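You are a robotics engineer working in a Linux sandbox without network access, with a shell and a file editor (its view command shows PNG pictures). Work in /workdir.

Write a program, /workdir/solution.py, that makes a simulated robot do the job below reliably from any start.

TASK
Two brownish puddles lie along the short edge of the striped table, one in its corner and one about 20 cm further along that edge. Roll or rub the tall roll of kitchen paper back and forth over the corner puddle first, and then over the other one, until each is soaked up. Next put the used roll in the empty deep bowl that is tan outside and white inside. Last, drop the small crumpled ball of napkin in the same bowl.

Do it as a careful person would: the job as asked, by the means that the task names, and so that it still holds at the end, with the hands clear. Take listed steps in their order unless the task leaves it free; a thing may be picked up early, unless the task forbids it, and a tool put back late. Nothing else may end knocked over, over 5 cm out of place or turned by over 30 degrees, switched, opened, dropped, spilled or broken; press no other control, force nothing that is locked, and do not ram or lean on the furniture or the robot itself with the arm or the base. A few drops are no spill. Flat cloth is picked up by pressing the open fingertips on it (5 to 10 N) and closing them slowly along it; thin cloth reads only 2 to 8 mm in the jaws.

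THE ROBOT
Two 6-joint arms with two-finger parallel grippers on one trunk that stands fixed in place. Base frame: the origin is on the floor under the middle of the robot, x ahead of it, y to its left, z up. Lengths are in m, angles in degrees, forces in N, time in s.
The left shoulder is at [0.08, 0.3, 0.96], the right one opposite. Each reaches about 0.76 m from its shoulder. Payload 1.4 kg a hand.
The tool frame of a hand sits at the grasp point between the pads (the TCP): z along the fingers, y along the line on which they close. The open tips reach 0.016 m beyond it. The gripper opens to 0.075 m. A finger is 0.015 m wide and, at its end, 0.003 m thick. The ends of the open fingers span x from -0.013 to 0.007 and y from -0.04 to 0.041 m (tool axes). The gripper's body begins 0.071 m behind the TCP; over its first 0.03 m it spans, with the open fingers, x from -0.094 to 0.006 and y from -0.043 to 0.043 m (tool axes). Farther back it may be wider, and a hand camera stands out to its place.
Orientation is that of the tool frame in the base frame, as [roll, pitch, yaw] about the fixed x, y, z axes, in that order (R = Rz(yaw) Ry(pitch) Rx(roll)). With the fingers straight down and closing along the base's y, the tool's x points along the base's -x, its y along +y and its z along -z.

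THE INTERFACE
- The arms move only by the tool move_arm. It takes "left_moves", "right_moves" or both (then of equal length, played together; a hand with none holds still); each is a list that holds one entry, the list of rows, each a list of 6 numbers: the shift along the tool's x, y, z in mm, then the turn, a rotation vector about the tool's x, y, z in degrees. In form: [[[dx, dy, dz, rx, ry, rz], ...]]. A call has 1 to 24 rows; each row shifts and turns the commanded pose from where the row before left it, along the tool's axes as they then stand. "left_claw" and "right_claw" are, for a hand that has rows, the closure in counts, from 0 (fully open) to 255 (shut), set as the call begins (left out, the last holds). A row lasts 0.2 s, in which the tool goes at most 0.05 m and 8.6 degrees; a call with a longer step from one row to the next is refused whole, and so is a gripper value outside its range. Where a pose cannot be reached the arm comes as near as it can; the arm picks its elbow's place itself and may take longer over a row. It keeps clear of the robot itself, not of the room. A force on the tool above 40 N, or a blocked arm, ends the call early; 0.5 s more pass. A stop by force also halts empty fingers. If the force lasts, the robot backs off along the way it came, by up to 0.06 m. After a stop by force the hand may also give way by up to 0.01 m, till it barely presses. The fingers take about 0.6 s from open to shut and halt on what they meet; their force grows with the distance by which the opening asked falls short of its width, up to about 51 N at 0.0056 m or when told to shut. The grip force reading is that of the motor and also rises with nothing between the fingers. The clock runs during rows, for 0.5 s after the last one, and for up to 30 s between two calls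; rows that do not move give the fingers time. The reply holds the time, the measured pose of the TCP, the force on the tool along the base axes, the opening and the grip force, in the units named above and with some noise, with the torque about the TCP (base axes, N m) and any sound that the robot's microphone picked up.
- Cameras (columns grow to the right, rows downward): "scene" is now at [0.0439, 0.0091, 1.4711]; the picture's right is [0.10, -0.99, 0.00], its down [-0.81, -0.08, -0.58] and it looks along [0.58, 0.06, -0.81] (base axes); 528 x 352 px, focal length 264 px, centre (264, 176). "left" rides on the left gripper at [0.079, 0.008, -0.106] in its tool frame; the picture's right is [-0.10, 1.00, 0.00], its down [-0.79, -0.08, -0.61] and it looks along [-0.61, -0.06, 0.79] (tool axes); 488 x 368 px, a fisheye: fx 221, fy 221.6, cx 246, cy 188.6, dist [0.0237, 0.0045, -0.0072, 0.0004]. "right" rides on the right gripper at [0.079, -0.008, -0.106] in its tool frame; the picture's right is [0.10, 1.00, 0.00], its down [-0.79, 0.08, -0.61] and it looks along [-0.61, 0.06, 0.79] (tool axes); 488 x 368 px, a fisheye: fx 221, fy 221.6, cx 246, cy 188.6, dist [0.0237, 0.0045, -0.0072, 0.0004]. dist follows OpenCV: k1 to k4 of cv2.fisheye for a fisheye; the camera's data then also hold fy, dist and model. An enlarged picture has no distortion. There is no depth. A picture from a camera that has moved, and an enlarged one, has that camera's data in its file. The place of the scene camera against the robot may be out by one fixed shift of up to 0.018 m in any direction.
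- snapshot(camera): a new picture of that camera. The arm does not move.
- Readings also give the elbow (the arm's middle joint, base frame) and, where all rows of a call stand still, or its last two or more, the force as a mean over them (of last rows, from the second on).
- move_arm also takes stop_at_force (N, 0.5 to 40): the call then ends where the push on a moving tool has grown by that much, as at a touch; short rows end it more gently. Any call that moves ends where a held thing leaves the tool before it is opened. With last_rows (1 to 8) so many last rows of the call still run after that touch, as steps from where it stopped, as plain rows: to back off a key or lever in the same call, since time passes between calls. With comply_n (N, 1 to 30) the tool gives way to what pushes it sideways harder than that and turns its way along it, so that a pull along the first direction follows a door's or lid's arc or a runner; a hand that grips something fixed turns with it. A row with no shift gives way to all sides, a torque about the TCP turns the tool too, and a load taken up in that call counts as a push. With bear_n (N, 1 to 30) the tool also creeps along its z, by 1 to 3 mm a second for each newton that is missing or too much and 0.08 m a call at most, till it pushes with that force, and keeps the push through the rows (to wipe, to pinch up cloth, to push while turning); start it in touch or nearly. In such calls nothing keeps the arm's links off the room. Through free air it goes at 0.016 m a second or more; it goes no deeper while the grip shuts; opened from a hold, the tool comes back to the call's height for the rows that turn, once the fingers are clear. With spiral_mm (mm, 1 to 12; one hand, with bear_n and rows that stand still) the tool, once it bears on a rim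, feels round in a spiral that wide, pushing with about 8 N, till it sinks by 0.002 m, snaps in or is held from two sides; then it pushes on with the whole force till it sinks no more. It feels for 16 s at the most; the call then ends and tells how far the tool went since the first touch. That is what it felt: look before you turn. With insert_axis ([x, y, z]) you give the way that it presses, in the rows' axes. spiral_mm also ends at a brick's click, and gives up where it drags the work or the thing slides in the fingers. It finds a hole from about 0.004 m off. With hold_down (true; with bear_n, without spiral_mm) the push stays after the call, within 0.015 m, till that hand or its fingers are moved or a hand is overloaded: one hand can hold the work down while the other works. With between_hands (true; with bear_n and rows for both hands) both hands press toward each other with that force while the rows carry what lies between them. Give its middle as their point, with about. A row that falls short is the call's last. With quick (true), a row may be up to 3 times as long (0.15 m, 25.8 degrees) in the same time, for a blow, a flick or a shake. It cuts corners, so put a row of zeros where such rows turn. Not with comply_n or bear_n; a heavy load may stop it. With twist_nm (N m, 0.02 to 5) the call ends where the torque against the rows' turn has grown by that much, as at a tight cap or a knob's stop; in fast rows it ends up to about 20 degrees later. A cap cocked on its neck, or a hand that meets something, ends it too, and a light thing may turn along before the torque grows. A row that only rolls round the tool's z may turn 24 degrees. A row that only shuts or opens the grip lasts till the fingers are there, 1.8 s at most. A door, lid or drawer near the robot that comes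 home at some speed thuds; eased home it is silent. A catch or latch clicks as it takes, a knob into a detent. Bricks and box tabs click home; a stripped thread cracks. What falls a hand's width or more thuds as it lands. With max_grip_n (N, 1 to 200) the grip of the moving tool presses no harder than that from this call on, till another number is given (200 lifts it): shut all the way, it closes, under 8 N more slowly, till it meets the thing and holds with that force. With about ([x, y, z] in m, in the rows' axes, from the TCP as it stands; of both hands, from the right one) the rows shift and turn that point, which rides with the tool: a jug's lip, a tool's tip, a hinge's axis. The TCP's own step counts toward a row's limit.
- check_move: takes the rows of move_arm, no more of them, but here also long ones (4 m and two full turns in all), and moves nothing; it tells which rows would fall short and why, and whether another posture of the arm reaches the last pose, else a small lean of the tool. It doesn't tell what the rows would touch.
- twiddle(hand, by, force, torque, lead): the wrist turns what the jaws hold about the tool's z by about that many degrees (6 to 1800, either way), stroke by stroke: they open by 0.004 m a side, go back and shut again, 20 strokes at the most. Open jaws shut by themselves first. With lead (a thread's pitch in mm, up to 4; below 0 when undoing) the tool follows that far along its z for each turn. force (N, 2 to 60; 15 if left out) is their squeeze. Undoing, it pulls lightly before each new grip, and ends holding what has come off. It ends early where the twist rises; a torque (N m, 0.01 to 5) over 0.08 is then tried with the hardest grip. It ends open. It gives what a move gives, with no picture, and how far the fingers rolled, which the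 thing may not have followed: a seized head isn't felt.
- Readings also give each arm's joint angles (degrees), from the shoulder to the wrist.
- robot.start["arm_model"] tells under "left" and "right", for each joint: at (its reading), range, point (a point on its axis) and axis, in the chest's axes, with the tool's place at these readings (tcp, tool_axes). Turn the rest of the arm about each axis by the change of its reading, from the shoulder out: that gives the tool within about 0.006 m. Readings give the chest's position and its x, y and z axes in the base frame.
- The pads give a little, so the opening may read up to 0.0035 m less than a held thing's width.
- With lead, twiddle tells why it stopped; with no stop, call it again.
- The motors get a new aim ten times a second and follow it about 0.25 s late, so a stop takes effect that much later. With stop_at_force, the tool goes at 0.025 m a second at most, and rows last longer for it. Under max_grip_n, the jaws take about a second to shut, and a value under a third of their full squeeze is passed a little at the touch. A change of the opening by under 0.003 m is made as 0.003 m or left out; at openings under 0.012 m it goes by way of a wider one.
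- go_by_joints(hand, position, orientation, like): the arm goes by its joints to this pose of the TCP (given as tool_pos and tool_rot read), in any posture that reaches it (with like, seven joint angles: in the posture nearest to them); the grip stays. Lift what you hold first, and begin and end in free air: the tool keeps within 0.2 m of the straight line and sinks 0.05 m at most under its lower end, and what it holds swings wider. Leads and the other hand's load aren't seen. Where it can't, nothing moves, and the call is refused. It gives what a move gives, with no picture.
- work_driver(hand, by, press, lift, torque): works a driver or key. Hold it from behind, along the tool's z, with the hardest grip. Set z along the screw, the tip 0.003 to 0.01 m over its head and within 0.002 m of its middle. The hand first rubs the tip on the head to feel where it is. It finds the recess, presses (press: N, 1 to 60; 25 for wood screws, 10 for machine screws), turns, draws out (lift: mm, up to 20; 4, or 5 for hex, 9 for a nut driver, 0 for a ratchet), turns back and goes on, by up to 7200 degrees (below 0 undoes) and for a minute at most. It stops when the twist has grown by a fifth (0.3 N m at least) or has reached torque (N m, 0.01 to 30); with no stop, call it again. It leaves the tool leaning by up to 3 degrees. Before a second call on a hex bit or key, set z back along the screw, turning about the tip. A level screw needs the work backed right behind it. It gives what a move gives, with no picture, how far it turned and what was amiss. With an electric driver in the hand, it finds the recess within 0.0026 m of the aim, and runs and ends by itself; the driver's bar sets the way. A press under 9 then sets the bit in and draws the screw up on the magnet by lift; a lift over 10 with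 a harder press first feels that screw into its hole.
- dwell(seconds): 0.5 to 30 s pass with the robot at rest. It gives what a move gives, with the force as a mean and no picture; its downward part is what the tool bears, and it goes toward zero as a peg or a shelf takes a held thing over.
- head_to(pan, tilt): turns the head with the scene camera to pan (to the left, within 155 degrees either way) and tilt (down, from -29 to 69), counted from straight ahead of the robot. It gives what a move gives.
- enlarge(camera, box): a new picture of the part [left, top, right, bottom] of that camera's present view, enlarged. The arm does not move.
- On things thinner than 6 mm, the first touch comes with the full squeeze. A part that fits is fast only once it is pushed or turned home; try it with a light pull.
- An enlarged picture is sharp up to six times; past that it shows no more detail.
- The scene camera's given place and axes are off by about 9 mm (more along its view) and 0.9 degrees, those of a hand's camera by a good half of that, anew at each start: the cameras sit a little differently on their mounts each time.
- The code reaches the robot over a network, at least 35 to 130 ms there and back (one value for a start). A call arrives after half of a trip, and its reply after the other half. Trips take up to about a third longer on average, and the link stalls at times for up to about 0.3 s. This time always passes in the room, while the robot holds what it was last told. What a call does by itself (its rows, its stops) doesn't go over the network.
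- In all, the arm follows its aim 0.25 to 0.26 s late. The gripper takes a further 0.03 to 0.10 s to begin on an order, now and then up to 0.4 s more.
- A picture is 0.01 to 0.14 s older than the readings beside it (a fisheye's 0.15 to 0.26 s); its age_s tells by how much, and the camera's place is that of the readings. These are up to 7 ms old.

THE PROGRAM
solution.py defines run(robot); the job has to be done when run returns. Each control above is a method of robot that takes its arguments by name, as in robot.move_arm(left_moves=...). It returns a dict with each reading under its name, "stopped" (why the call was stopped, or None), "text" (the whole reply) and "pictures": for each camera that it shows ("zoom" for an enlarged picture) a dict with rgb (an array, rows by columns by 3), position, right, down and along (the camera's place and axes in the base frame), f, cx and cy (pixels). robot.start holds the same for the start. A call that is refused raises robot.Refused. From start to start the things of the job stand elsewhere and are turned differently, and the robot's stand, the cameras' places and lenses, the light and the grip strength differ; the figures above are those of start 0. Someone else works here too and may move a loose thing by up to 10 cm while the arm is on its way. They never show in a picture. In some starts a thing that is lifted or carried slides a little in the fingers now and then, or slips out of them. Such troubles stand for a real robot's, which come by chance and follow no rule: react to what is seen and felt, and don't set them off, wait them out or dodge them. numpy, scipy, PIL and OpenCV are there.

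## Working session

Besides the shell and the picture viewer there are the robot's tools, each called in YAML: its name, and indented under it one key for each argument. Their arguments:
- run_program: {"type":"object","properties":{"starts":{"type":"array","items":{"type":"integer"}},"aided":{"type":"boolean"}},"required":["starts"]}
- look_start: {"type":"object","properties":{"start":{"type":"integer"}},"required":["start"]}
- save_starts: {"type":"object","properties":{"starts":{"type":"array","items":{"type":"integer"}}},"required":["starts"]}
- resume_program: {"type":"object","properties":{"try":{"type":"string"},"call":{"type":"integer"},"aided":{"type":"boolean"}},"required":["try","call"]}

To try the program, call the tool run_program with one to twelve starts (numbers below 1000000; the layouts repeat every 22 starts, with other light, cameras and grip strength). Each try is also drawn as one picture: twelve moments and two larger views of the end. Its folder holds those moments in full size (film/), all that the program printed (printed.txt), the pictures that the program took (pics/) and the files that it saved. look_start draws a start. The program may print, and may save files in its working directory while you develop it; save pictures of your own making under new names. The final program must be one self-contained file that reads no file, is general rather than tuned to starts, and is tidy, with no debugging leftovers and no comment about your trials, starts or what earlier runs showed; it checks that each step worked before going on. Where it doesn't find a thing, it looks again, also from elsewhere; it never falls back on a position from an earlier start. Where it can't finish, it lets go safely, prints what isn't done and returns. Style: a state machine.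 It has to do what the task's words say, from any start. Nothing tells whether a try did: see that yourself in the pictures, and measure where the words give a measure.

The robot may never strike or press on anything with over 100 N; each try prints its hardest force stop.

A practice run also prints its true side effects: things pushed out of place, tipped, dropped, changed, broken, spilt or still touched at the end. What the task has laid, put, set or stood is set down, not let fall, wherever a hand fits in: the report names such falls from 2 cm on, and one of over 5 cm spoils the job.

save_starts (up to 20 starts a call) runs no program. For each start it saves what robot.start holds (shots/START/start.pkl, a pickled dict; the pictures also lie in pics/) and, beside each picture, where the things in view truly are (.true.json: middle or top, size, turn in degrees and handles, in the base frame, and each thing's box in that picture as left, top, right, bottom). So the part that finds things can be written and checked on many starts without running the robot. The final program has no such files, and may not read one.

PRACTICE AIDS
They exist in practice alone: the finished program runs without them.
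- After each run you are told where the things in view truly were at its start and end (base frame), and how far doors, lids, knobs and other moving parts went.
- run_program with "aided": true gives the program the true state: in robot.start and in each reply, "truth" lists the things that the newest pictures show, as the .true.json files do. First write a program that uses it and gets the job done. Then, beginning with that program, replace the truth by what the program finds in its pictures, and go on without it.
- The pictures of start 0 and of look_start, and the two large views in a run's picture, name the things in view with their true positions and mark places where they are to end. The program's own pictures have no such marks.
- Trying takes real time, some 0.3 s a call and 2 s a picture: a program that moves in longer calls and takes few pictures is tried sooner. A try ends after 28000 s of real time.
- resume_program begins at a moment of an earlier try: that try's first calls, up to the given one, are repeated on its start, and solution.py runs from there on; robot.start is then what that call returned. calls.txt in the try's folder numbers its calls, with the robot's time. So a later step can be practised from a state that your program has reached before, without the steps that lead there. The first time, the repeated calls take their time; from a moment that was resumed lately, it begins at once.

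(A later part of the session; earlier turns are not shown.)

```bash
cd /workdir; cat src/job.py src/dev.py
```

```text
WORK_LOW, WORK_HIGH = np.array([0.32, -0.4]), np.array([0.92, 0.44])
HEAD_POSES = ((8, 48), (0, 54), (16, 42))


def block(low, high, top):
    return grid([low[0], high[0]], [low[1], high[1]], [TABLE_Z, TABLE_Z + top])


def about(point, reach, top=0.0):
    return block(point[:2] - reach, point[:2] + reach, top)


def box_about(view, points):
    """The part of a picture, of the picture's own shape, that holds these points."""
    size = np.array(view.rgb.shape[1::-1], float)
    pixels = np.clip(view.project(points), 0, size)
    part = size * np.clip((np.ptp(pixels, axis=0) / size).max(), 1 / 6, 1)
    corner = np.clip((pixels.min(0) + pixels.max(0) - part) / 2, 0, size - part)
    return [int(round(value)) for value in (*corner, *(corner + part))]


def in_sight(view, centres, solids):
    """At which of these places a view would show the whole ball."""
    return mean_at(view, 1 - covered(view, solids), centres, 1.2 * NAPKIN_RADIUS * STAR) > 0.95


def tracks_over(spots):
    """A few short tracks that together pass over these spots."""
    tracks = []
    while len(spots) > 8 and len(tracks) < 5:
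        sample = spots[::1 + len(spots) // 300]
        crowds = np.linalg.norm(sample[:, None] - spots, axis=-1) < 0.022
        crowd = crowds[np.argmax(crowds.sum(1))]
        tracks.append((spots[crowd].mean(0), 0.016))
        spots = spots[~crowd]
    return tracks


class Eyes:
    """Enlarged pictures of places on the table."""

    def __init__(self, robot, arm):
        self.robot, self.arm = robot, arm
        self.shift, self.turns, self.whole = np.zeros(3), 0, None

    def turn_head(self):
        pan, tilt = HEAD_POSES[self.turns % len(HEAD_POSES)]
        self.turns += 1
        self.robot.head_to(pan=pan, tilt=tilt)
        self.whole = View(self.robot.snapshot(camera="scene")["pictures"]["scene"])

    def scene(self, points):
        box = box_about(self.whole, points - self.shift)
        view = View(self.robot.enlarge(camera="scene", box=box)["pictures"]["zoom"])
        view.origin += self.shift
        return view

    def hand(self, whole, points):
        reply = self.robot.enlarge(camera=self.arm.side, box=box_about(whole, points))
        return self.arm.view_of(reply["pictures"]["zoom"])


class State(Enum):
    """The job's states; each is handled by the method of its name."""

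    START = "start"
    SURVEY = "survey"
    CALIBRATE = "calibrate_cameras"
    TAKE_ROLL = "take_roll"
    REGRIP = "regrip"
    RUB = "rub_puddle"
    CHECK_PUDDLE = "check_puddle"
    RAKE = "rake_napkin"
    STOW_ROLL = "stow_roll"
    TAKE_NAPKIN = "take_napkin"
    DROP_NAPKIN = "drop_napkin"
    DONE = "done"
    GIVE_UP = "give_up"


MOST_VISITS = {State.SURVEY: 20, State.TAKE_ROLL: 14, State.RUB: 12, State.CHECK_PUDDLE: 12, State.RAKE: 16}


class Job(Handling):
    """The state machine."""

    def __init__(self, robot):
        super().__init__(robot)
        self.eyes = Eyes(robot, self.arm)
        self.calibrated = False
        self.soaked, self.passes, self.leftovers = 0, 0, None
        self.napkin_near = self.roll_stowed = self.napkin_dropped = False

    def run(self):
        state, visits = State.START, Counter()
        while state not in (State.DONE, State.GIVE_UP):
            visits[state] += 1
            print(state.name, round(self.arm.reply['time_s']))  # DEBUG
            try:
                state = getattr(self, state.value)() if visits[state] <= MOST_VISITS.get(state, 7) else State.GIVE_UP
            except (Blocked, Lost, self.arm.robot.Refused) as trouble:
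                print('TROUBLE', repr(trouble), self.arm.position, self.arm.reply['text'][:150].replace('\n', ' '))  # DEBUG
                state = self.recover(trouble)
        self.finish()

    def next_step(self):
        """The state that takes up the first thing not yet done."""
        if self.roll_stowed:
            return State.DONE if self.napkin_dropped else State.TAKE_NAPKIN
        if not self.hold:
            return State.SURVEY
        if self.hold.pitch < GRIP_PITCH - 12:
            return State.REGRIP
        if self.soaked < 2:
            return State.RUB
        return State.STOW_ROLL if self.napkin_near else State.RAKE

    def recover(self, trouble):
        """Frees the hand upward after a move that ended early or a thing that slipped away."""
        try:
            self.arm.resume()
            if isinstance(trouble, Lost) or not self.hold:
                self.open_hand()
            self.rise(np.clip(TABLE_Z + 0.3 - self.arm.position[2], 0, 0.08))
        except (Blocked, Lost, self.arm.robot.Refused) as again:
            print('TROUBLE again', repr(again))  # DEBUG
            self.hold = self.hold if self.arm.gap > self.arm.least_gap else None
        return self.next_step()

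    def finish(self):
        """Sets down what is still held, draws the hand clear and tells what isn't done."""
        try:
            if self.hold:
                self.touch_down(self.free_place())
                self.let_roll_go()
            self.open_hand()
            self.travel(*PARKED)
        except (Blocked, Lost, self.arm.robot.Refused):
            print("The hand could not be drawn clear.")
        steps = {"the corner puddle is not soaked up": self.soaked > 0,
                 "the second puddle is not soaked up": self.soaked > 1,
                 "the roll is not in the bowl": self.roll_stowed,
                 "the napkin is not in the bowl": self.napkin_dropped}
        for step, done in steps.items():
            if not done:
                print("Not done:", step)

    def solids(self, radius=ROLL_RADIUS + 0.005):
        """The bowl and the roll, to tell what they hide."""
        roll = self.held if self.hold else self.roll
        return [bowl_solid(self.bowl)] + ([] if roll is None else [roll_solid(*roll, radius)])

    def see_roll(self, guess, axis=UP):
        """The middle and axis of the roll near a guess, as the scene camera sees it closely, or None."""
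        view = self.eyes.scene(roll_solid(guess, axis, 0.07) + np.outer(np.repeat([-0.02, 0.02], 56), axis))
        centre, axis, quality = fit_roll(view, guess, axis, guess, 0.015, 0.7 if axis[2] == 1 else 6)
        print('  see roll', centre, axis, round(quality, 2), 'err', terr(self, 'kitchen roll', centre))  # DEBUG
        return (centre, axis) if quality > 0.2 else None

    def see_bowl(self):
        """Finds the bowl anew, past the hand and what it holds; returns how far it has moved, or None."""
        view = self.eyes.scene(about(self.bowl, 0.21, BOWL_HEIGHT))
        bowl, fit = find_bowl(view, self.bowl[:2] - 0.13, self.bowl[:2] + 0.13, self.arm.solids() + self.solids()[1:])
        print('  see bowl', bowl, round(fit, 2), 'err', terr(self, 'enamel bowl', bowl)); keep('bowl', view, self)  # DEBUG
        if fit < 0.55:
            return None
        moved, self.bowl = np.linalg.norm(bowl - self.bowl), bowl
        return moved

    def see_roll_in_bowl(self):
        view = self.eyes.scene(about(self.bowl, 0.14, ROLL_LENGTH))
        centre, axis, fit = find_roll_in_bowl(view, self.bowl)
        print('  roll in bowl', centre, axis, round(fit, 2), 'err', terr(self, 'kitchen roll', centre)); keep('stowed', view, self)  # DEBUG
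        return (centre, axis) if fit > 0.9 else None

    def see_roll_on_table(self, view):
        """The roll that stands, or else lies, on the table, or None."""
        guess, fit = find_standing_roll(view, WORK_LOW, WORK_HIGH)
        print('  standing', guess, round(fit, 2))  # DEBUG
        roll = self.see_roll(guess) if fit > 0.7 else None
        if roll is not None:
            return (flat(roll[0]) + STANDING if self.calibrated else roll[0]), UP
        if self.puddles is None:
            return None
        view = self.eyes.scene(block(*self.clear_part(), 0.07))
        guess, axis, fit = find_lying_roll(view, *self.clear_part(), [bowl_solid(self.bowl)])
        print('  lying', guess, axis, round(fit, 2), 'err', terr(self, 'kitchen roll', guess)); keep('lying', view, self)  # DEBUG
        roll = self.see_roll(guess, axis) if fit > 0.4 else None
        return roll and (flat(roll[0]) + UP * (TABLE_Z + ROLL_RADIUS), unit(flat(roll[1])))

    def clear_part(self):
        return self.puddles[0][:2] + CLEAR_LOW + 0.015, self.puddles[0][:2] + CLEAR_HIGH - 0.015

    def napkin_places(self, step):
        centres = places(*self.clear_part(), step, [TABLE_Z + 0.02])
        return centres[np.linalg.norm(flat(self.bowl)[:2] - centres[:, :2], axis=1) > BOWL_FOOT_RADIUS + NAPKIN_RADIUS]

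    def spot_napkin(self, view, enlarge, solids):
        """The ball's place, first picked in a wide view and then borne out in an enlarged one, or None."""
        centres = self.napkin_places(0.005)
        centres = centres[view.shows(view.project(centres), 6)]
        for _ in range(2):
            if len(centres) < 100:
                break
            guess, fit = find_napkin(view, centres, solids)
            print('  napkin?', guess, round(fit, 2), 'err', terr(self, 'crumpled napkin', guess)); keep('nap', view, self, solids, centres)  # DEBUG
            if fit < 0.3:
                break
            close = enlarge(about(guess, 0.1))
            ball, fit = find_napkin(close, guess + grid(*[np.arange(-0.03, 0.031, 0.002)] * 2, [0]), solids)
            print('  napkin!', ball, round(fit, 2), 'err', terr(self, 'crumpled napkin', ball)); keep('napz', close, self, solids, guess)  # DEBUG
            if fit > 0.55:
                return ball
            centres = centres[np.linalg.norm(centres - guess, axis=1) > 0.04]
        return None

    def napkin_by_hand(self):
        view = self.arm.look()
        return self.spot_napkin(view, lambda points: self.eyes.hand(view, points), self.solids())

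    def stand_aside(self):
        """Takes the arm out of the scene camera's way, a held roll staying over the table."""
        self.travel(*(self.upright_over(self.puddles[0], 0.06) if self.hold else PARKED))

    def plan_lookout(self, centres, weights):
        """The hand's pose from which its camera best shows these weighted places, and which of them it shows."""
        arm, plans = self.arm, []
        spots = places(*self.clear_part(), 0.05, [TABLE_Z + 0.26])
        for spot, (aside, pitch) in product(spots, grid([-40, -20, 0, 20, 40], [44, 58])):
            axes = tool_frame(arm.heading(spot) + aside, pitch)
            if arm.spare(spot, axes) < 0.005 or self.clearance(spot, axes) < 0.04:
                continue
            view = arm.camera.carried_to(spot, axes)
            roll = self.hold.roll(spot, axes) if self.hold else self.roll
            shown = in_sight(view, centres, [bowl_solid(self.bowl), roll_solid(*roll, FLAP_REACH),
                                             spot + finger_outline()[0] @ axes.T])
            plans.append((weights @ (shown / np.linalg.norm(centres - view.origin, axis=1) ** 2), (spot, axes), shown))
        return best_of(plans)

    def locate_napkin(self, lookouts=3):
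        """Looks for the ball with the scene camera, then with the hand's from some lookouts; True if it is found."""
        last, self.napkin = self.napkin, None
        self.stand_aside()
        self.see_bowl()
        view, solids = self.eyes.scene(block(*self.clear_part(), 0.05)), self.solids() + self.arm.solids()
        self.napkin = self.spot_napkin(view, self.eyes.scene, solids)
        centres = self.napkin_places(0.02)
        weights = np.where(in_sight(view, centres, self.solids()), 1.0, 30.0)
        if last is not None:
            weights[np.linalg.norm(centres - last, axis=1) < 0.04] += 100
        for _ in range(lookouts):
            if self.napkin is not None:
                break
            pose, shown = self.plan_lookout(centres, weights)
            print('  lookout', pose[0], pose[1][:, 2], shown.sum(), (weights > 1).sum(), (shown & (weights > 1)).sum())  # DEBUG
            self.travel(*pose)
            self.napkin = self.napkin_by_hand()
            weights[shown] *= 0.02
        return self.napkin is not None

    def start(self):
        arm = self.arm
        arm.find_camera()
        self.eyes.turn_head()
        arm.move(flat(arm.position) + UP * (TABLE_Z + 0.19), tool_frame(0, 55))
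        return State.SURVEY

    def survey(self):
        """From a parked arm, finds the bowl, the roll, the puddles and, if it shows, the napkin."""
        self.travel(*PARKED, step=0.035)
        view = self.eyes.scene(block(WORK_LOW, WORK_HIGH, ROLL_LENGTH))
        bowl, fit = find_bowl(view, WORK_LOW, WORK_HIGH)
        print('  bowl', bowl, round(fit, 2), 'err', terr(self, 'enamel bowl', bowl, True)); keep('survey', view, self)  # DEBUG
        if fit < 0.55:
            return self.look_again()
        self.bowl = bowl
        self.roll = self.see_roll_in_bowl() if self.soaked else None
        self.roll_stowed = self.roll is not None and self.soaked == 2 and self.napkin_near
        self.roll = self.roll or self.see_roll_on_table(view)
        if self.roll is None:
            return self.look_again()
        if not self.calibrated:
            return State.CALIBRATE
        if self.puddles is None:
            puddles, fit = find_puddles(view, WORK_LOW - 0.06, WORK_HIGH, self.solids())
            print('  puddles', puddles, round(fit, 2), 'rel', [((p - ttrue(self, 'enamel bowl'))[:2] * 1000).round() for p in puddles])  # DEBUG
            if fit < 0.4:
                return self.look_again()
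            self.puddles = puddles
        if self.roll_stowed:
            return self.next_step()
        ball = self.spot_napkin(view, self.eyes.scene, self.solids())
        self.napkin = self.napkin if ball is None else ball
        return State.TAKE_ROLL

    def look_again(self):
        self.eyes.turn_head()
        return State.SURVEY

    def calibrate_cameras(self):
        """Ties the wrist's and the scene camera's errors to the standing roll, which must stay put meanwhile."""
        before = self.roll[0]
        if self.study_roll():
            self.travel(*PARKED, step=0.035)
            after = self.see_roll(before)
            if after is not None and np.linalg.norm(flat(after[0] - before)) < 0.015:
                self.eyes.shift += flat(self.roll[0]) + STANDING - (before + after[0]) / 2
                print('  shift', self.eyes.shift * 1000, 'cal', round(self.arm.bend, 1), round(self.arm.twist, 1))  # DEBUG
                self.calibrated = True
        return State.SURVEY

    def take_roll(self):
        plan = self.plan_grip()
        if plan is None:
            return self.look_again()
        in_bowl = np.linalg.norm(flat(self.roll[0] - self.bowl)) < BOWL_RADIUS
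        if not self.grasp_roll(*plan):
            return State.SURVEY
        self.lift_roll(BOWL_HEIGHT + 0.03 if in_bowl else 0.07)
        self.check_hold()
        return self.next_step()

    def free_place(self):
        """A dry place well inside the table where the roll can stand and be taken again at its best pitch."""
        corner, plans = self.puddles[0], []
        for place in corner + grid(np.arange(0.06, 0.17, 0.01), np.arange(-0.16, -0.02, 0.01), [0]):
            pose = place + UP * (ROLL_LENGTH + 0.03), tool_frame(self.arm.heading(place), GRIP_PITCH)
            room = [min(np.linalg.norm(place - puddle) for puddle in self.puddles) - 0.085, self.arm.spare(*pose),
                    np.linalg.norm(place - self.bowl) - 0.18, corner[1] - place[1] - 0.03]
            if self.napkin is not None:
                room.append(np.linalg.norm(flat(place - self.napkin)) - 0.08)
            plans.append((min(room), place))
        return best_of(plans)[0]

    def regrip(self):
        """Stands the roll on the table within easy reach, to take it anew."""
        if not self.touch_down(self.free_place()):
            return self.next_step()
        self.let_roll_go()
        self.roll = flat(self.roll[0]) + STANDING, UP
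        return State.TAKE_ROLL

    def rub_puddle(self):
        puddle = self.puddles[self.soaked]
        ahead = 0.027 * level_way(self.arm.heading(puddle))
        tracks = [(puddle, 0.028), (puddle + ahead, 0.022), (puddle - ahead, 0.022)]
        self.rub(tracks if self.leftovers is None else tracks_over(self.leftovers))
        self.passes += 1
        return State.CHECK_PUDDLE

    def check_puddle(self):
        """Looks at the rubbed place from over the other one, where the roll neither hides nor shades it."""
        puddle = self.puddles[self.soaked]
        self.see_bowl()
        self.travel(*self.upright_over(self.off_bowl(self.puddles[1 - self.soaked]), 0.06))
        view = self.eyes.scene(about(puddle, 0.11))
        self.leftovers, seen = wet_spots(view, puddle, self.solids() + self.arm.solids())
        print('  wet', len(self.leftovers), round(seen, 2), [((t[0]-puddle)[:2]*1000).round() for t in tracks_over(self.leftovers)]); keep('wet', view, self, puddle)  # DEBUG
        if len(self.leftovers) <= (25 if self.passes < 3 else 250):
            self.soaked, self.passes, self.leftovers = self.soaked + 1, 0, None
        return self.next_step()

    def rake_napkin(self):
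        """While the roll is at hand, draws the ball to where the fingers can take it."""
        plan = self.locate_napkin() and self.plan_pinch(self.napkin)[0] < 0.008 and self.plan_rake()
        if plan:
            self.rake(*plan)
        self.napkin_near = not plan
        return self.next_step()

    def stow_roll(self):
        """Sets the roll down in the bowl."""
        self.travel(*self.bowl_way()[0])
        self.check_hold()
        moved = self.see_bowl()
        if moved is None:
            self.stand_aside()
            self.see_bowl()
        if moved is None or moved > 0.015:
            return State.STOW_ROLL
        self.arm.follow(self.bowl_way(), step=0.012)
        touched = self.sink(0.045)
        print('  in bowl', touched, round(lowest_of(*self.held), 3)); tr(self.arm)  # DEBUG
        if not touched or lowest_of(*self.held) > 0.03:
            self.arm.follow(self.bowl_way()[::-1], step=0.012)
            return State.STOW_ROLL
        self.let_roll_go()
        return State.SURVEY

    def take_napkin(self):
        if not self.locate_napkin():
            self.eyes.turn_head()
            return State.TAKE_NAPKIN
        for _ in range(3):
            margin, point, axes = self.plan_pinch(self.napkin)
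            print('  pinch', round(margin, 3), point, axes[:, 2])  # DEBUG
            if margin < -0.004:
                self.napkin_near = self.roll_stowed = False
                return State.SURVEY
            self.travel(point + 0.085 * UP, axes)
            ball = self.napkin_by_hand()
            if ball is None:
                return State.TAKE_NAPKIN
            moved, self.napkin = np.linalg.norm(ball - self.napkin), ball
            if moved < 0.025:
                break
        return State.DROP_NAPKIN if self.pinch_napkin() else State.TAKE_NAPKIN

    def drop_napkin(self):
        """Lets the ball fall into the bowl beside the roll, and makes sure that it lies there."""
        around = about(self.bowl, 0.12, BOWL_HEIGHT)
        before = self.eyes.scene(around)
        for _ in range(3):
            self.travel(*self.drop_pose())
            if (self.see_bowl() or 0) < 0.02:
                break
        print('  drop', self.arm.position - self.bowl); tr(self.arm, 'crumpled napkin')  # DEBUG
        self.open_hand()
        self.travel(*PARKED)
        after = self.eyes.scene(around)
        print('  crinkled', newly_crinkled(before, after, self.bowl), 'nap at', ttrue(self, 'crumpled napkin', True) - self.bowl); keep('before', before, self); keep('after', after, self)  # DEBUG
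        self.napkin_dropped = newly_crinkled(before, after, self.bowl) > 0.25 or not self.locate_napkin(1)
        return self.next_step()


def run(robot):
    Job(robot).run()

import pickle
np.set_printoptions(precision=3, suppress=True, linewidth=200)
KNOWN, KEPT, LAST = {}, [], {}
def truth(robot_reply):
    found = {t['name']: t for t in robot_reply.get('truth', [])}
    KNOWN.update(found)
    return found
def ttrue(job, name, fresh=False):
    truth(job.arm.reply)
    return np.array(KNOWN[name]['centre']) if name in KNOWN else np.full(3, np.nan)
def terr(job, name, p, fresh=False):
    return ((p - ttrue(job, name))[:2] * 1000).round()
def keep(tag, view, job, *more):
    truth(job.arm.reply)
    d = dict(vars(view)); d['rgb'] = view.rgb.astype(np.uint8); del d['smooth']
    hold = job.hold and (job.hold.centre, job.hold.axis)
    KEPT.append(tag)
    pickle.dump((d, dict(KNOWN), more, dict(bowl=job.bowl, pose=(job.arm.position, job.arm.axes), hold=hold)), open(f'v{len(KEPT):03d}_{tag}.pkl', 'wb'))
def tr(arm, name='kitchen roll'):
    truth(arm.reply); t = KNOWN.get(name)
    if t: print('     true', name[-6:], t['centre'], 'tilt', t['tilt'], 'in hand', ((t['centre']-arm.position)@arm.axes*1000).round(1))
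def watch(arm):
    T = truth(arm.reply); now = round(arm.reply['time_s'])
    if arm.reply.get('sound'): print('     ~', now, 'sound', arm.reply['sound'])
    for name, t in T.items():
        if name.endswith('el pan'): continue
        held = arm.least_gap > 0 and name == ('kitchen roll' if arm.least_gap > 0.02 else 'crumpled napkin')
        p = (t['centre']-arm.position)@arm.axes if held else np.array(t['centre'])
        if name in LAST and LAST[name][0] == held and np.linalg.norm(p-LAST[name][1]) < (0.005 if held or name == 'enamel bowl' else 0.012): continue
        if name in LAST and LAST[name][0] == held: print('     ~', now, name[-6:], 'IN HAND' if held else 'moved', (LAST[name][1]*1000).round(), '->', (p*1000).round(), 'tilt', t.get('tilt'), 'gap', arm.gap)
        LAST[name] = held, p
import builtins
_log = open('log.txt', 'w')
def print(*a, **k):
    builtins.print(*a, **k, file=_log, flush=True)
```

```bash
cd /workdir; cat src/rollfit.py src/find.py src/napkin.py; ls tools runs; cat tools/vk.py tools/lg.sh tools/build.sh
```

```text
def across(axes):
    """Two unit vectors square to each of the given ones."""
    first = unit(np.cross(axes, [0.13, 0.99, 0.05]))
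    return first, np.cross(axes, first)


def dot(a, b):
    return np.einsum("...i,...i->...", a, b)


def saturate(value, knee):
    return value / (value + knee)


def contrast(a, b):
    difference = a - b
    return np.sqrt(dot(difference, difference)) / (np.maximum(a, b) @ np.full(3, 1 / 3, np.float32) + 25)


def body_outline(eye):
    """A roll's edges as seen from eye (in the roll's frame, z along it).

    Returns points, outward directions, and where plain paper lies for some way inside the edge."""
    distance = np.maximum(np.hypot(eye[..., 0], eye[..., 1]), 1.05 * ROLL_RADIUS)
    facing, graze = np.arctan2(eye[..., 1], eye[..., 0]), np.arccos(ROLL_RADIUS / distance)
    along = np.array([0.08, 0.25, 0.42, 0.58, 0.72, 0.82, 0.87, 0.91, 0.95])
    along = np.r_[-along, along] * HALF_ROLL
    steps = np.linspace(-0.93, 0.93, 14)
    points, outward, plain = [], [], []
    for sign in (-1, 1):
        angle = facing + sign * graze + 0 * along
        normal = np.stack([np.cos(angle), np.sin(angle), 0 * angle], -1)
        points.append(ROLL_RADIUS * normal + along[:, None] * UP)
        outward.append(normal)
        plain.append(np.ones(angle.shape, bool))
    for sign in (-1, 1):
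        face_shown = sign * eye[..., 2] > HALF_ROLL
        angle = facing + np.where(face_shown, np.pi + steps * (np.pi - graze), steps * graze)
        normal = np.stack([np.cos(angle), np.sin(angle), 0 * angle], -1)
        rim = (ROLL_RADIUS - 0.001) * normal + sign * UP * HALF_ROLL
        square = unit(np.cross(np.cross(UP, normal), rim - eye))
        points.append(rim)
        outward.append(square * np.sign(dot(square, normal + sign * UP))[..., None])
        plain.append(np.broadcast_to(~face_shown, angle.shape))
    return np.concatenate(points, 1), np.concatenate(outward, 1), np.concatenate(plain, 1)


def core_outline(eye):
    """The edge of the core's opening on the end nearer to eye: points, directions into it, and whether it shows."""
    angle = np.arctan2(eye[..., 1], eye[..., 0]) + np.arange(10) * np.pi / 5
    normal = np.stack([np.cos(angle), np.sin(angle), 0 * angle], -1)
    rim = CORE_RADIUS * normal + np.sign(eye[..., 2:]) * UP * HALF_ROLL
    square = unit(np.cross(np.cross(UP, normal), rim - eye))
    slant = (np.abs(eye[..., 2]) - HALF_ROLL) / np.linalg.norm(rim - eye, axis=-1)
    return rim, -square * np.sign(dot(square, normal))[..., None], slant > 0.15


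def flap_outline(eye):
    """The free edges of the roll's loose sheet, as body_outline gives those of the roll."""
    ends = [[FLAP_OUT, FLAP_WIDTH * y, 0.004 + z * FLAP_LENGTH / 2] for z in (-1, 1) for y in (0.3, 0.5, 0.7, 0.88)]
    points = np.array(ends + [[FLAP_OUT, FLAP_WIDTH, 0.004 + z * FLAP_LENGTH / 2] for z in np.linspace(-0.9, 0.9, 8)])
    outward = np.array([[0, 0, -1.0]] * 4 + [[0, 0, 1.0]] * 4 + [[0, 1.0, 0]] * 8)
    square = unit(np.cross(np.cross(outward, [1.0, 0, 0]), points - eye))
    return points + 0 * eye, square * np.sign(dot(square, outward) + 1e-9)[..., None]


def beside_body(eye, points):
    """How far the lines of sight to these points pass from the roll's body."""
    rays = points - eye
    level = np.maximum(dot(rays[..., :2], rays[..., :2]), 1e-9)
    share = -dot(eye[..., :2], rays[..., :2]) / level
    nearest = eye + rays * share[..., None]
    aside = np.hypot(nearest[..., 0], nearest[..., 1])
    chord = np.sqrt(np.maximum(ROLL_RADIUS ** 2 - aside ** 2, 0) / level)
    over = np.abs(nearest[..., 2]) - chord * np.abs(rays[..., 2]) - HALF_ROLL
    return np.maximum(aside - ROLL_RADIUS, over * np.sqrt(level / dot(rays, rays)))


def roll_outline(origin, centres, frames):
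    """Edges of rolls with their loose sheets: points, outward directions, which show, which border plain paper."""
    eye = np.einsum("ni,nij->nj", origin - centres, frames)[:, None]
    body, body_out, plain = body_outline(eye)
    rays = body - eye
    with np.errstate(divide="ignore", invalid="ignore"):
        crossing = eye + rays * ((FLAP_OUT - eye[..., :1]) / rays[..., :1])
    body_free = ~((np.abs(crossing[..., 1] - FLAP_WIDTH / 2) < FLAP_WIDTH / 2 + 0.008)
                  & (np.abs(crossing[..., 2] - 0.004) < FLAP_LENGTH / 2 + 0.002))
    flap, flap_out = flap_outline(eye)
    flap_free = beside_body(eye, flap) > 0.003
    core, core_out, core_free = core_outline(eye)
    back = frames.transpose(0, 2, 1)
    return (centres[:, None] + np.concatenate([body, flap, core], 1) @ back,
            np.concatenate([body_out, flap_out, core_out], 1) @ back,
            np.concatenate([body_free, flap_free, core_free], 1),
            np.concatenate([plain, np.ones_like(flap_free), np.zeros_like(core_free)], 1))


def paper_map(view):
    """From 0 to 1: how much each pixel looks like plain paper."""
    rgb = view.smooth + 8
    top, low = rgb.max(2), rgb.min(2)
    pale = np.clip((top - 45) / 25, 0, 1) * np.clip((0.55 - (top - low) / top) / 0.12, 0, 1)
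    return (pale * np.clip((rgb[..., 0] / rgb[..., 2] - 0.85) / 0.1, 0, 1)).astype(np.float32)


def roll_edges(view, paper, centres, frames, reach):
    """For each edge point of each roll: how well the picture bears it out, and whether it counts."""
    points, outward, free, plain = roll_outline(view.origin, centres, frames)
    pixels, out = view.outline(points, outward)
    outside, inside, deep, deeper = (view.colours(pixels + k * out) for k in (reach, -reach, -reach - 3, -2 * reach - 5))
    is_paper = view.colours(pixels - (reach + 1) * out, paper)
    edge = saturate(contrast(inside, outside), 0.25) * is_paper - np.where(plain, saturate(contrast(deep, deeper), 0.25), 0.1)
    return edge + 0.15 * (is_paper - 1) - 0.05, free & view.shows(pixels)


def search(score, size, rounds=9, count=1000, seed=0):
    """Cross-entropy search over parameters that are standard normal beforehand."""
    random = np.random.default_rng(seed)
    samples = random.normal(size=(6 * count, size))
    for step in range(rounds):
        values = score(samples, step / (rounds - 1))
        elite = samples[np.argsort(-values)[:40]]
        spread = np.linalg.cholesky(np.cov(elite.T) + 1e-6 * np.eye(size))
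        samples = np.repeat(elite, count // 40, 0)
        samples = np.vstack([elite, samples + 0.6 * random.normal(size=samples.shape) @ spread.T])
    return elite[0]


def fit_roll(view, centre, axis, pivot, spread, tilt):
    """The roll near a guess (spread in m, tilt in degrees about pivot): middle, axis and how well it fits."""
    paper = paper_map(view)
    first, second = across(axis)
    lever = (centre - pivot) @ axis

    def poses(x):
        axes = unit(axis + np.radians(tilt) * (x[:, 3:4] * first + x[:, 4:5] * second))
        side = x[:, 5:6] * first + x[:, 6:7] * second
        side = unit(side - axes * dot(axes, side)[:, None])
        return centre + spread * x[:, :3] + lever * (axes - axis), np.stack([side, np.cross(axes, side), axes], -1)

    def score(x, progress):
        x[:, 5:] = unit(x[:, 5:])
        edges, counted = roll_edges(view, paper, *poses(x), reach=4.0 - 2.7 * progress)
        return (edges * counted).sum(1) / 60 - 0.005 * dot(x[:, :5], x[:, :5])

    centres, frames = poses(search(score, 7)[None])
    edges, counted = roll_edges(view, paper, centres, frames, 1.5)
    fit_roll.last = centres, frames  # DEBUG
    return centres[0], frames[0, :, 2], float((edges * counted).sum() / max(counted.sum(), 25))


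def ring(radii, count, z=0.0):
    angles = np.arange(count) * 2 * np.pi / count
    return np.array([[r * np.cos(a), r * np.sin(a), z] for r in radii for a in angles])


def ramp(value, start, end):
    return np.clip((value - start) / (end - start), 0, 1).astype(np.float32)


def places(low, high, step, heights=(TABLE_Z,)):
    return grid(np.arange(low[0], high[0], step), np.arange(low[1], high[1], step), heights)


def mean_at(view, image, centres, offsets, weight=None, least=1.0):
    """The weighted mean of an image over a pattern of points about each of many places.

    Where less than the least share of the pattern has weight, the mean falls toward 0."""
    pixels = view.project((centres[:, None] + offsets).astype(np.float32))
    weights = view.shows(pixels) * (1.0 if weight is None else view.colours(pixels, weight))
    return (view.colours(pixels, image) * weights).mean(1) / np.maximum(weights.mean(1), least)


def covered(view, solids):
    """An image that is 1 where convex things, each given by points, stand in the picture."""
    mask = np.zeros(view.rgb.shape[:2], np.uint8)
    for points in solids:
        ahead = points[(points - view.origin) @ view.axes[:, 2] > 0.02]
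        if len(ahead) > 2:
            cv2.fillConvexPoly(mask, cv2.convexHull(np.clip(view.project(ahead), -9999, 9999).astype(np.int32)), 1)
    return mask.astype(np.float32)


def bowl_solid(bowl):
    return flat(bowl) + np.vstack([ring([BOWL_FOOT_RADIUS + 0.005], 24, TABLE_Z),
                                   ring([BOWL_RADIUS + 0.005], 24, TABLE_Z + BOWL_HEIGHT)])


def roll_solid(centre, axis, radius=ROLL_RADIUS + 0.005):
    circle = ring([radius], 16)[:, :2] @ np.array(across(axis))
    return np.vstack([centre + circle + axis * along for along in np.linspace(-1.04, 1.04, 7) * HALF_ROLL])


def find_bowl(view, low, high, solids=()):
    """The bowl that is tan outside and white inside: the middle of its foot, and how well it fits."""
    red, green, blue = np.moveaxis(view.smooth + 8, 2, 0)
    white = ramp(np.maximum(red, green) / blue, 1.42, 1.25) * ramp(blue / red, 1.4, 1.25) * ramp(green, 40, 60)
    tan = ramp(red / green, 1.2, 1.32) * ramp(green / blue, 1.1, 1.3)
    facing = unit(flat(view.origin) - flat((np.array(low) + high) / 2))
    wall = np.array([turn([0, 0, angle]) @ facing * (BOWL_FOOT_RADIUS + 0.24 * z) + z * UP
                     for angle in (-40, -20, 0, 20, 40) for z in (0.02, 0.04, 0.06)])
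    free = 1 - covered(view, solids)

    def score(feet, width):
        return (mean_at(view, white, feet, ring([BOWL_RADIUS - width], 40, BOWL_HEIGHT), free, 0.4)
                - mean_at(view, white, feet, ring([BOWL_RADIUS + width], 40, BOWL_HEIGHT), free, 0.4))

    feet = places(low, high, 0.008)
    coarse = (score(feet, 0.014) + mean_at(view, tan, feet, wall, free, 0.3)
              + mean_at(view, white, feet, ring([0.03, 0.06], 8, BOWL_HEIGHT), free, 0.3)) / 3
    feet = feet[np.argmax(coarse)] + grid(*[np.arange(-0.014, 0.0141, 0.001)] * 2, [0])
    fine = score(feet, 0.003) + score(feet, 0.006)
    return feet[fine >= np.quantile(fine, 0.98)].mean(0), float(coarse.max())


def find_standing_roll(view, low, high):
    """The likeliest middle of an upright roll: a pale ring about a dark core, over a pale body."""
    paper, light = paper_map(view), np.log(view.smooth[..., 1] + 10)
    centres = places(low, high, 0.005, [STANDING[2]])
    body = np.vstack([ring([0.022], 4, z) for z in (-0.07, -0.035, 0, 0.035)])
    top, core = ring([0.025], 12, HALF_ROLL), ring([0.006], 4, HALF_ROLL)
    hole = mean_at(view, light, centres, top) - mean_at(view, light, centres, core)
    score = mean_at(view, paper, centres, top) * mean_at(view, paper, centres, body) * np.minimum(hole, 1.5)
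    return centres[np.argmax(score)], float(score.max())


def find_lying_roll(view, low, high, solids):
    """The likeliest middle and axis of a roll that lies on the table: a long patch of plain paper."""
    light = np.log(view.smooth[..., 2] + 10)
    slope = np.hypot(cv2.Sobel(light, -1, 1, 0), cv2.Sobel(light, -1, 0, 1)) / 8
    plain = paper_map(view) * ramp(slope, 0.06, 0.025) * (1 - covered(view, solids))
    centres, found = places(low, high, 0.008, [TABLE_Z + ROLL_RADIUS]), []
    patch = grid(np.linspace(-0.085, 0.085, 9), np.linspace(-0.02, 0.02, 5), [0])
    for yaw in range(0, 180, 9):
        score = mean_at(view, plain, centres, patch @ turn([0, 0, -yaw]))
        found.append((score.max(), centres[score >= score.max() - 0.02].mean(0), level_way(yaw)))
    fit, centre, axis = max(found, key=lambda entry: entry[0])
    return centre, axis, float(fit)


class Chart:
    """A picture redrawn as a map of the table, rows along the stripes' length."""

    def __init__(self, view, low, high, step, solids=(), z=TABLE_Z):
        xs, ys = np.arange(low[0], high[0], step), np.arange(low[1], high[1], step)
        self.step, self.points = step, grid(xs, ys, [z]).reshape(len(xs), len(ys), 3)
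        pixels = view.project(self.points)
        self.log = np.log(view.colours(pixels) + 5)
        self.seen = view.shows(pixels) & (view.colours(pixels, covered(view, solids)) < 0.5)
        red, green, blue = np.moveaxis(self.log, 2, 0)
        self.brown = red - green + 0.17 * (blue - green) + 0.07 * red

    def disc(self, outer, inner=0.0):
        count = int(outer / self.step)
        distance = np.hypot(*np.mgrid[-count:count + 1, -count:count + 1]) * self.step
        return ((distance <= outer) & (distance >= inner)).astype(np.float32)

    def mean(self, image, weight, kernel):
        """The weighted mean of an image under a kernel, and the share of the kernel that had weight."""
        total, share = (cv2.filter2D(part.astype(np.float32), -1, kernel / kernel.sum(), borderType=cv2.BORDER_CONSTANT)
                        for part in (image * weight, weight))
        return total / np.maximum(share, 1e-3), share

    def bright(self):
        """Where the map shows the pale stripes, wet or dry, and not the navy ones or their red seams."""
        red, green, blue = np.moveaxis(self.log, 2, 0)
        pale = (green - blue > 0.04) & (green > np.quantile(green, 0.8) - 1.35)
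        return self.seen & (cv2.erode(pale.astype(np.uint8), np.ones((1, int(0.007 / self.step) | 1))) > 0)


def find_puddles(view, low, high, solids):
    """The two puddles, the corner one first, and how well the weaker one shows."""
    chart = Chart(view, low, high, 0.002, solids)
    bright = chart.bright()
    dry = np.median(chart.brown[bright])
    wet = ramp(chart.brown - dry, 0.04, 0.09)
    inner, shown = chart.mean(wet, bright, chart.disc(0.044))
    rim = chart.disc(0.07, 0.05)
    outer, around = chart.mean(wet, bright, rim)
    score = (inner - 1.5 * outer) * ramp(shown, 0.2, 0.45) * ramp(around, 0.2, 0.4)
    first = np.unravel_index(np.argmax(score), score.shape)
    apart = np.abs(chart.points - chart.points[first])
    beside = score * (apart[..., 0] < 0.05) * (np.abs(apart[..., 1] - 0.2) < 0.06)
    second = np.unravel_index(np.argmax(beside), score.shape)
    return sorted([chart.points[first], chart.points[second]], key=lambda point: -point[1]), float(beside[second])


def wet_spots(view, puddle, solids):
    """Points 1 mm apart that are still wet about a puddle's place, and the share of that place in view."""
    chart = Chart(view, puddle[:2] - 0.085, puddle[:2] + 0.085, 0.001, solids)
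    near = np.linalg.norm(chart.points - puddle, axis=-1) < 0.068
    bright, green = chart.bright(), chart.log[..., 1]
    dry = np.quantile(chart.brown[bright], 0.4) if bright.any() else 0.0
    navy = np.median(chart.log[..., 2] - chart.log[..., 0], axis=0) > 0.1
    dulled = navy & (chart.log[..., 2] < np.median(chart.log[..., 2], axis=0) - 0.4)
    wet = chart.seen & near & (bright & (chart.brown > dry + 0.075) | dulled)
    wet = cv2.morphologyEx(wet.astype(np.uint8), cv2.MORPH_OPEN, np.ones((4, 4))) > 0
    wet_spots.last = chart, wet  # DEBUG
    return chart.points[wet], chart.seen[near].mean()


def find_roll_in_bowl(view, bowl):
    """The roll that stands or leans in the bowl, by its upper end: middle, axis and how well it fits."""
    ways, leans, feet = grid(np.arange(0, 360, 6), np.arange(0, 51, 2), [-0.015, 0, 0.015, 0.03, 0.045]).T
    level = np.column_stack([np.cos(np.radians(ways)), np.sin(np.radians(ways)), 0 * ways])
    sine, cosine = np.sin(np.radians(leans))[:, None], np.cos(np.radians(leans))[:, None]
    axes = level * sine + UP * cosine
    tops = bowl - level * feet[:, None] + UP * (0.005 + ROLL_RADIUS * sine) + axes * ROLL_LENGTH
    faces = np.stack(across(axes), 1)
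    light = np.log(view.smooth[..., 1] + 10)
    end, core = (ring(radii, 12)[:, :2] @ faces for radii in ([0.021, 0.029], [0.005, 0.011]))
    hole = mean_at(view, light, tops, end) - mean_at(view, light, tops, core)
    score = mean_at(view, paper_map(view), tops, end) * np.minimum(hole, 2) * (dot(view.origin - tops, axes) > 0)
    best = np.argmax(score)
    return tops[best] - axes[best] * HALF_ROLL, axes[best], float(score[best])


def newly_crinkled(before, after, bowl):
    """How strongly a ball-sized patch of crinkles shows in the bowl that wasn't there before."""
    size = np.linalg.norm(after.project(bowl + [0, NAPKIN_RADIUS, 0]) - after.project(bowl))
    inside = covered(after, [bowl + ring([BOWL_RADIUS - 0.012], 24, BOWL_HEIGHT)])

    def crinkles(view):
        light = np.log(cv2.GaussianBlur(view.rgb[..., 1], (0, 0), size / 20) + 10)
        slope = np.hypot(cv2.Sobel(light, -1, 1, 0), cv2.Sobel(light, -1, 0, 1)) / 8 * size
        return cv2.GaussianBlur(ramp(slope, 0.3, 0.9) * inside, (0, 0), 0.4 * size)

    return float((crinkles(after) - crinkles(before)).max())


def find_napkin(view, centres, solids):
    """The likeliest of these places for the crumpled ball, and how well it fits.

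    The ball has the hue of the white stripes, is crinkled, and breaks the coloured stripes."""
    middle = centres.mean(0)
    face = np.array(across(unit(middle - view.origin))) * NAPKIN_RADIUS
    size = np.linalg.norm(view.project(middle + face[0]) - view.project(middle))
    height, width = view.rgb.shape[:2]
    pixels = grid(np.arange(height), np.arange(width))[:, ::-1].reshape(height, width, 2).astype(np.float32)
    log = np.log(cv2.GaussianBlur(view.rgb, (0, 0), max(size / 20, 0.8)) + 10)
    red, green, blue = np.moveaxis(log, 2, 0)
    hue, free = 2 * green - red - blue, 1 - covered(view, solids)

    cloth = view.project(centres[::3, None] + ring([0.03, 0.06], 6)).reshape(-1, 2)
    cloth = cloth[view.shows(cloth) & (view.colours(cloth, free) > 0.5)]
    if len(cloth) < 50:
        return middle, 0.0
    blues = view.colours(cloth, blue)
    white = cloth[blues >= np.quantile(blues, 0.92)]
    hue, green = (image - np.median(view.colours(white, image)) for image in (hue, green))
    paper = ramp(np.abs(hue + 0.015), 0.1, 0.05) * ramp(green, -1.25, -0.85)

    ground = view.on_level(pixels, TABLE_Z).astype(np.float32)
    farther = [view.project(ground + [reach, 0, 0]) for reach in (-0.11, -0.08, -0.055, 0.055, 0.08, 0.11)]
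    weights = [view.colours(at, free) * view.shows(at) for at in farther]
    usual = sum(w * view.colours(at, paper) for w, at in zip(weights, farther)) / np.maximum(sum(weights), 1e-3)
    coloured = ramp(usual, 0.6, 0.3) * (sum(weights) > 0.5)
    along = unit(farther[3] - farther[2] + 1e-6) * max(size / 12, 1)
    crinkle = ramp(np.abs(view.colours(pixels + along, log) - view.colours(pixels - along, log)).mean(2), 0.02, 0.1)
    crinkle = cv2.GaussianBlur(crinkle, (0, 0), size / 8)
    inner, outer = ring([0.25, 0.55, 0.85], 12)[:, :2] @ face, ring([1.25, 1.55], 20)[:, :2] @ face
    breaks = (mean_at(view, paper, centres, inner, free * coloured, 0.25)
              - mean_at(view, paper, centres, outer, free * coloured, 0.25))
    score = (np.maximum(breaks, 0) * mean_at(view, paper, centres, inner, free, 0.6)
             * ramp(mean_at(view, crinkle, centres, inner, free, 0.6), 0.05, 0.45))
    find_napkin.maps = paper, crinkle, paper*coloured  # DEBUG
    best = centres[np.argmax(score)]
    near = (score >= 0.85 * score.max()) & (np.linalg.norm(centres - best, axis=1) < 0.02)
    return centres[near].mean(0), float(score.max())
runs:
002_start1
004_start0
005_start0
006_start0
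006_start1
006_start10
006_start2
006_start3
006_start4
006_start5
006_start6
006_start7
006_start8
006_start9
007_start0
008_start0
009_start0
010_start0
010_start17
010_start2
010_start24
010_start6
011_start24
012_start1
012_start24
012_start9
013_start1
014_start11
014_start17
014_start24
014_start9
015_start10
015_start11
015_start12
015_start18
016_start0
016_start10
016_start11
017_start0
018_start11
018_start2
019_start1
019_start10
019_start12
019_start14
019_start17
019_start18
019_start21
019_start7
020_start1
020_start10
020_start100
020_start101
020_start102
020_start103
020_start104
020_start105
020_start12
020_start17
020_start21
020_start7

tools:
b.sh
build.sh
fingers.py
kin.py
lg.sh
lib.py
mont.py
p1.py
p2.py
p3.py
p4.py
p5.py
p6.py
p7.py
sheet.py
t1.py
t10.py
t2.py
t3.py
t4.py
t5.py
t6.py
t7.py
t8.py
t9.py
vk.py
# vk.py COLS SCALE files(.pkl) -> view/m.png with true napkin circled
import sys;sys.path.insert(0,'/workdir/tools')
from lib import *
exec(src('core','arm','rollfit','find','napkin'))
def load(f):
    d,T,more,st=pickle.load(open(f,'rb'))
    v=View.__new__(View);v.__dict__.update(d);v.rgb=v.rgb.astype(np.float32);v.smooth=cv2.GaussianBlur(v.rgb,(0,0),0.8)
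    return v,T,more,st
if __name__=='__main__':
    ims=[]
    for f in sys.argv[3:]:
        v,T,more,st=load(f);im=bgr(v)
        if 'crumpled napkin' in T:
            c=np.array(T['crumpled napkin']['centre']);face=np.array(across(unit(c-v.origin)))
            dots(im,v.project(c+ring([0.04],16)[:,:2]@face),(255,0,255),1)
        cv2.putText(im,f.split('start')[-1][:-4],(3,14),0,0.5,(0,255,255),1);ims.append(im)
    mont(ims,'/workdir/view/m.png',int(sys.argv[1]),float(sys.argv[2]))
#!/bin/bash
# lg.sh RUN[_startN] [grep -v pattern]
for d in /workdir/runs/$1*; do [[ $1 == *_start* && $d != */$1 ]] && continue; echo "== ${d##*_start}"; cut -c1-200 $d/log.txt | sed 's/n roll //; s/array//g; s/  */ /g; s/\[ /[/g; s/ \]/]/g; s/\. / /g; s/\.\]/]/g' | grep -vE "${2:-^$}"; done
#!/bin/bash
cd /workdir/src; cat "$@" > /workdir/solution.py; python3 -m py_compile /workdir/solution.py
```

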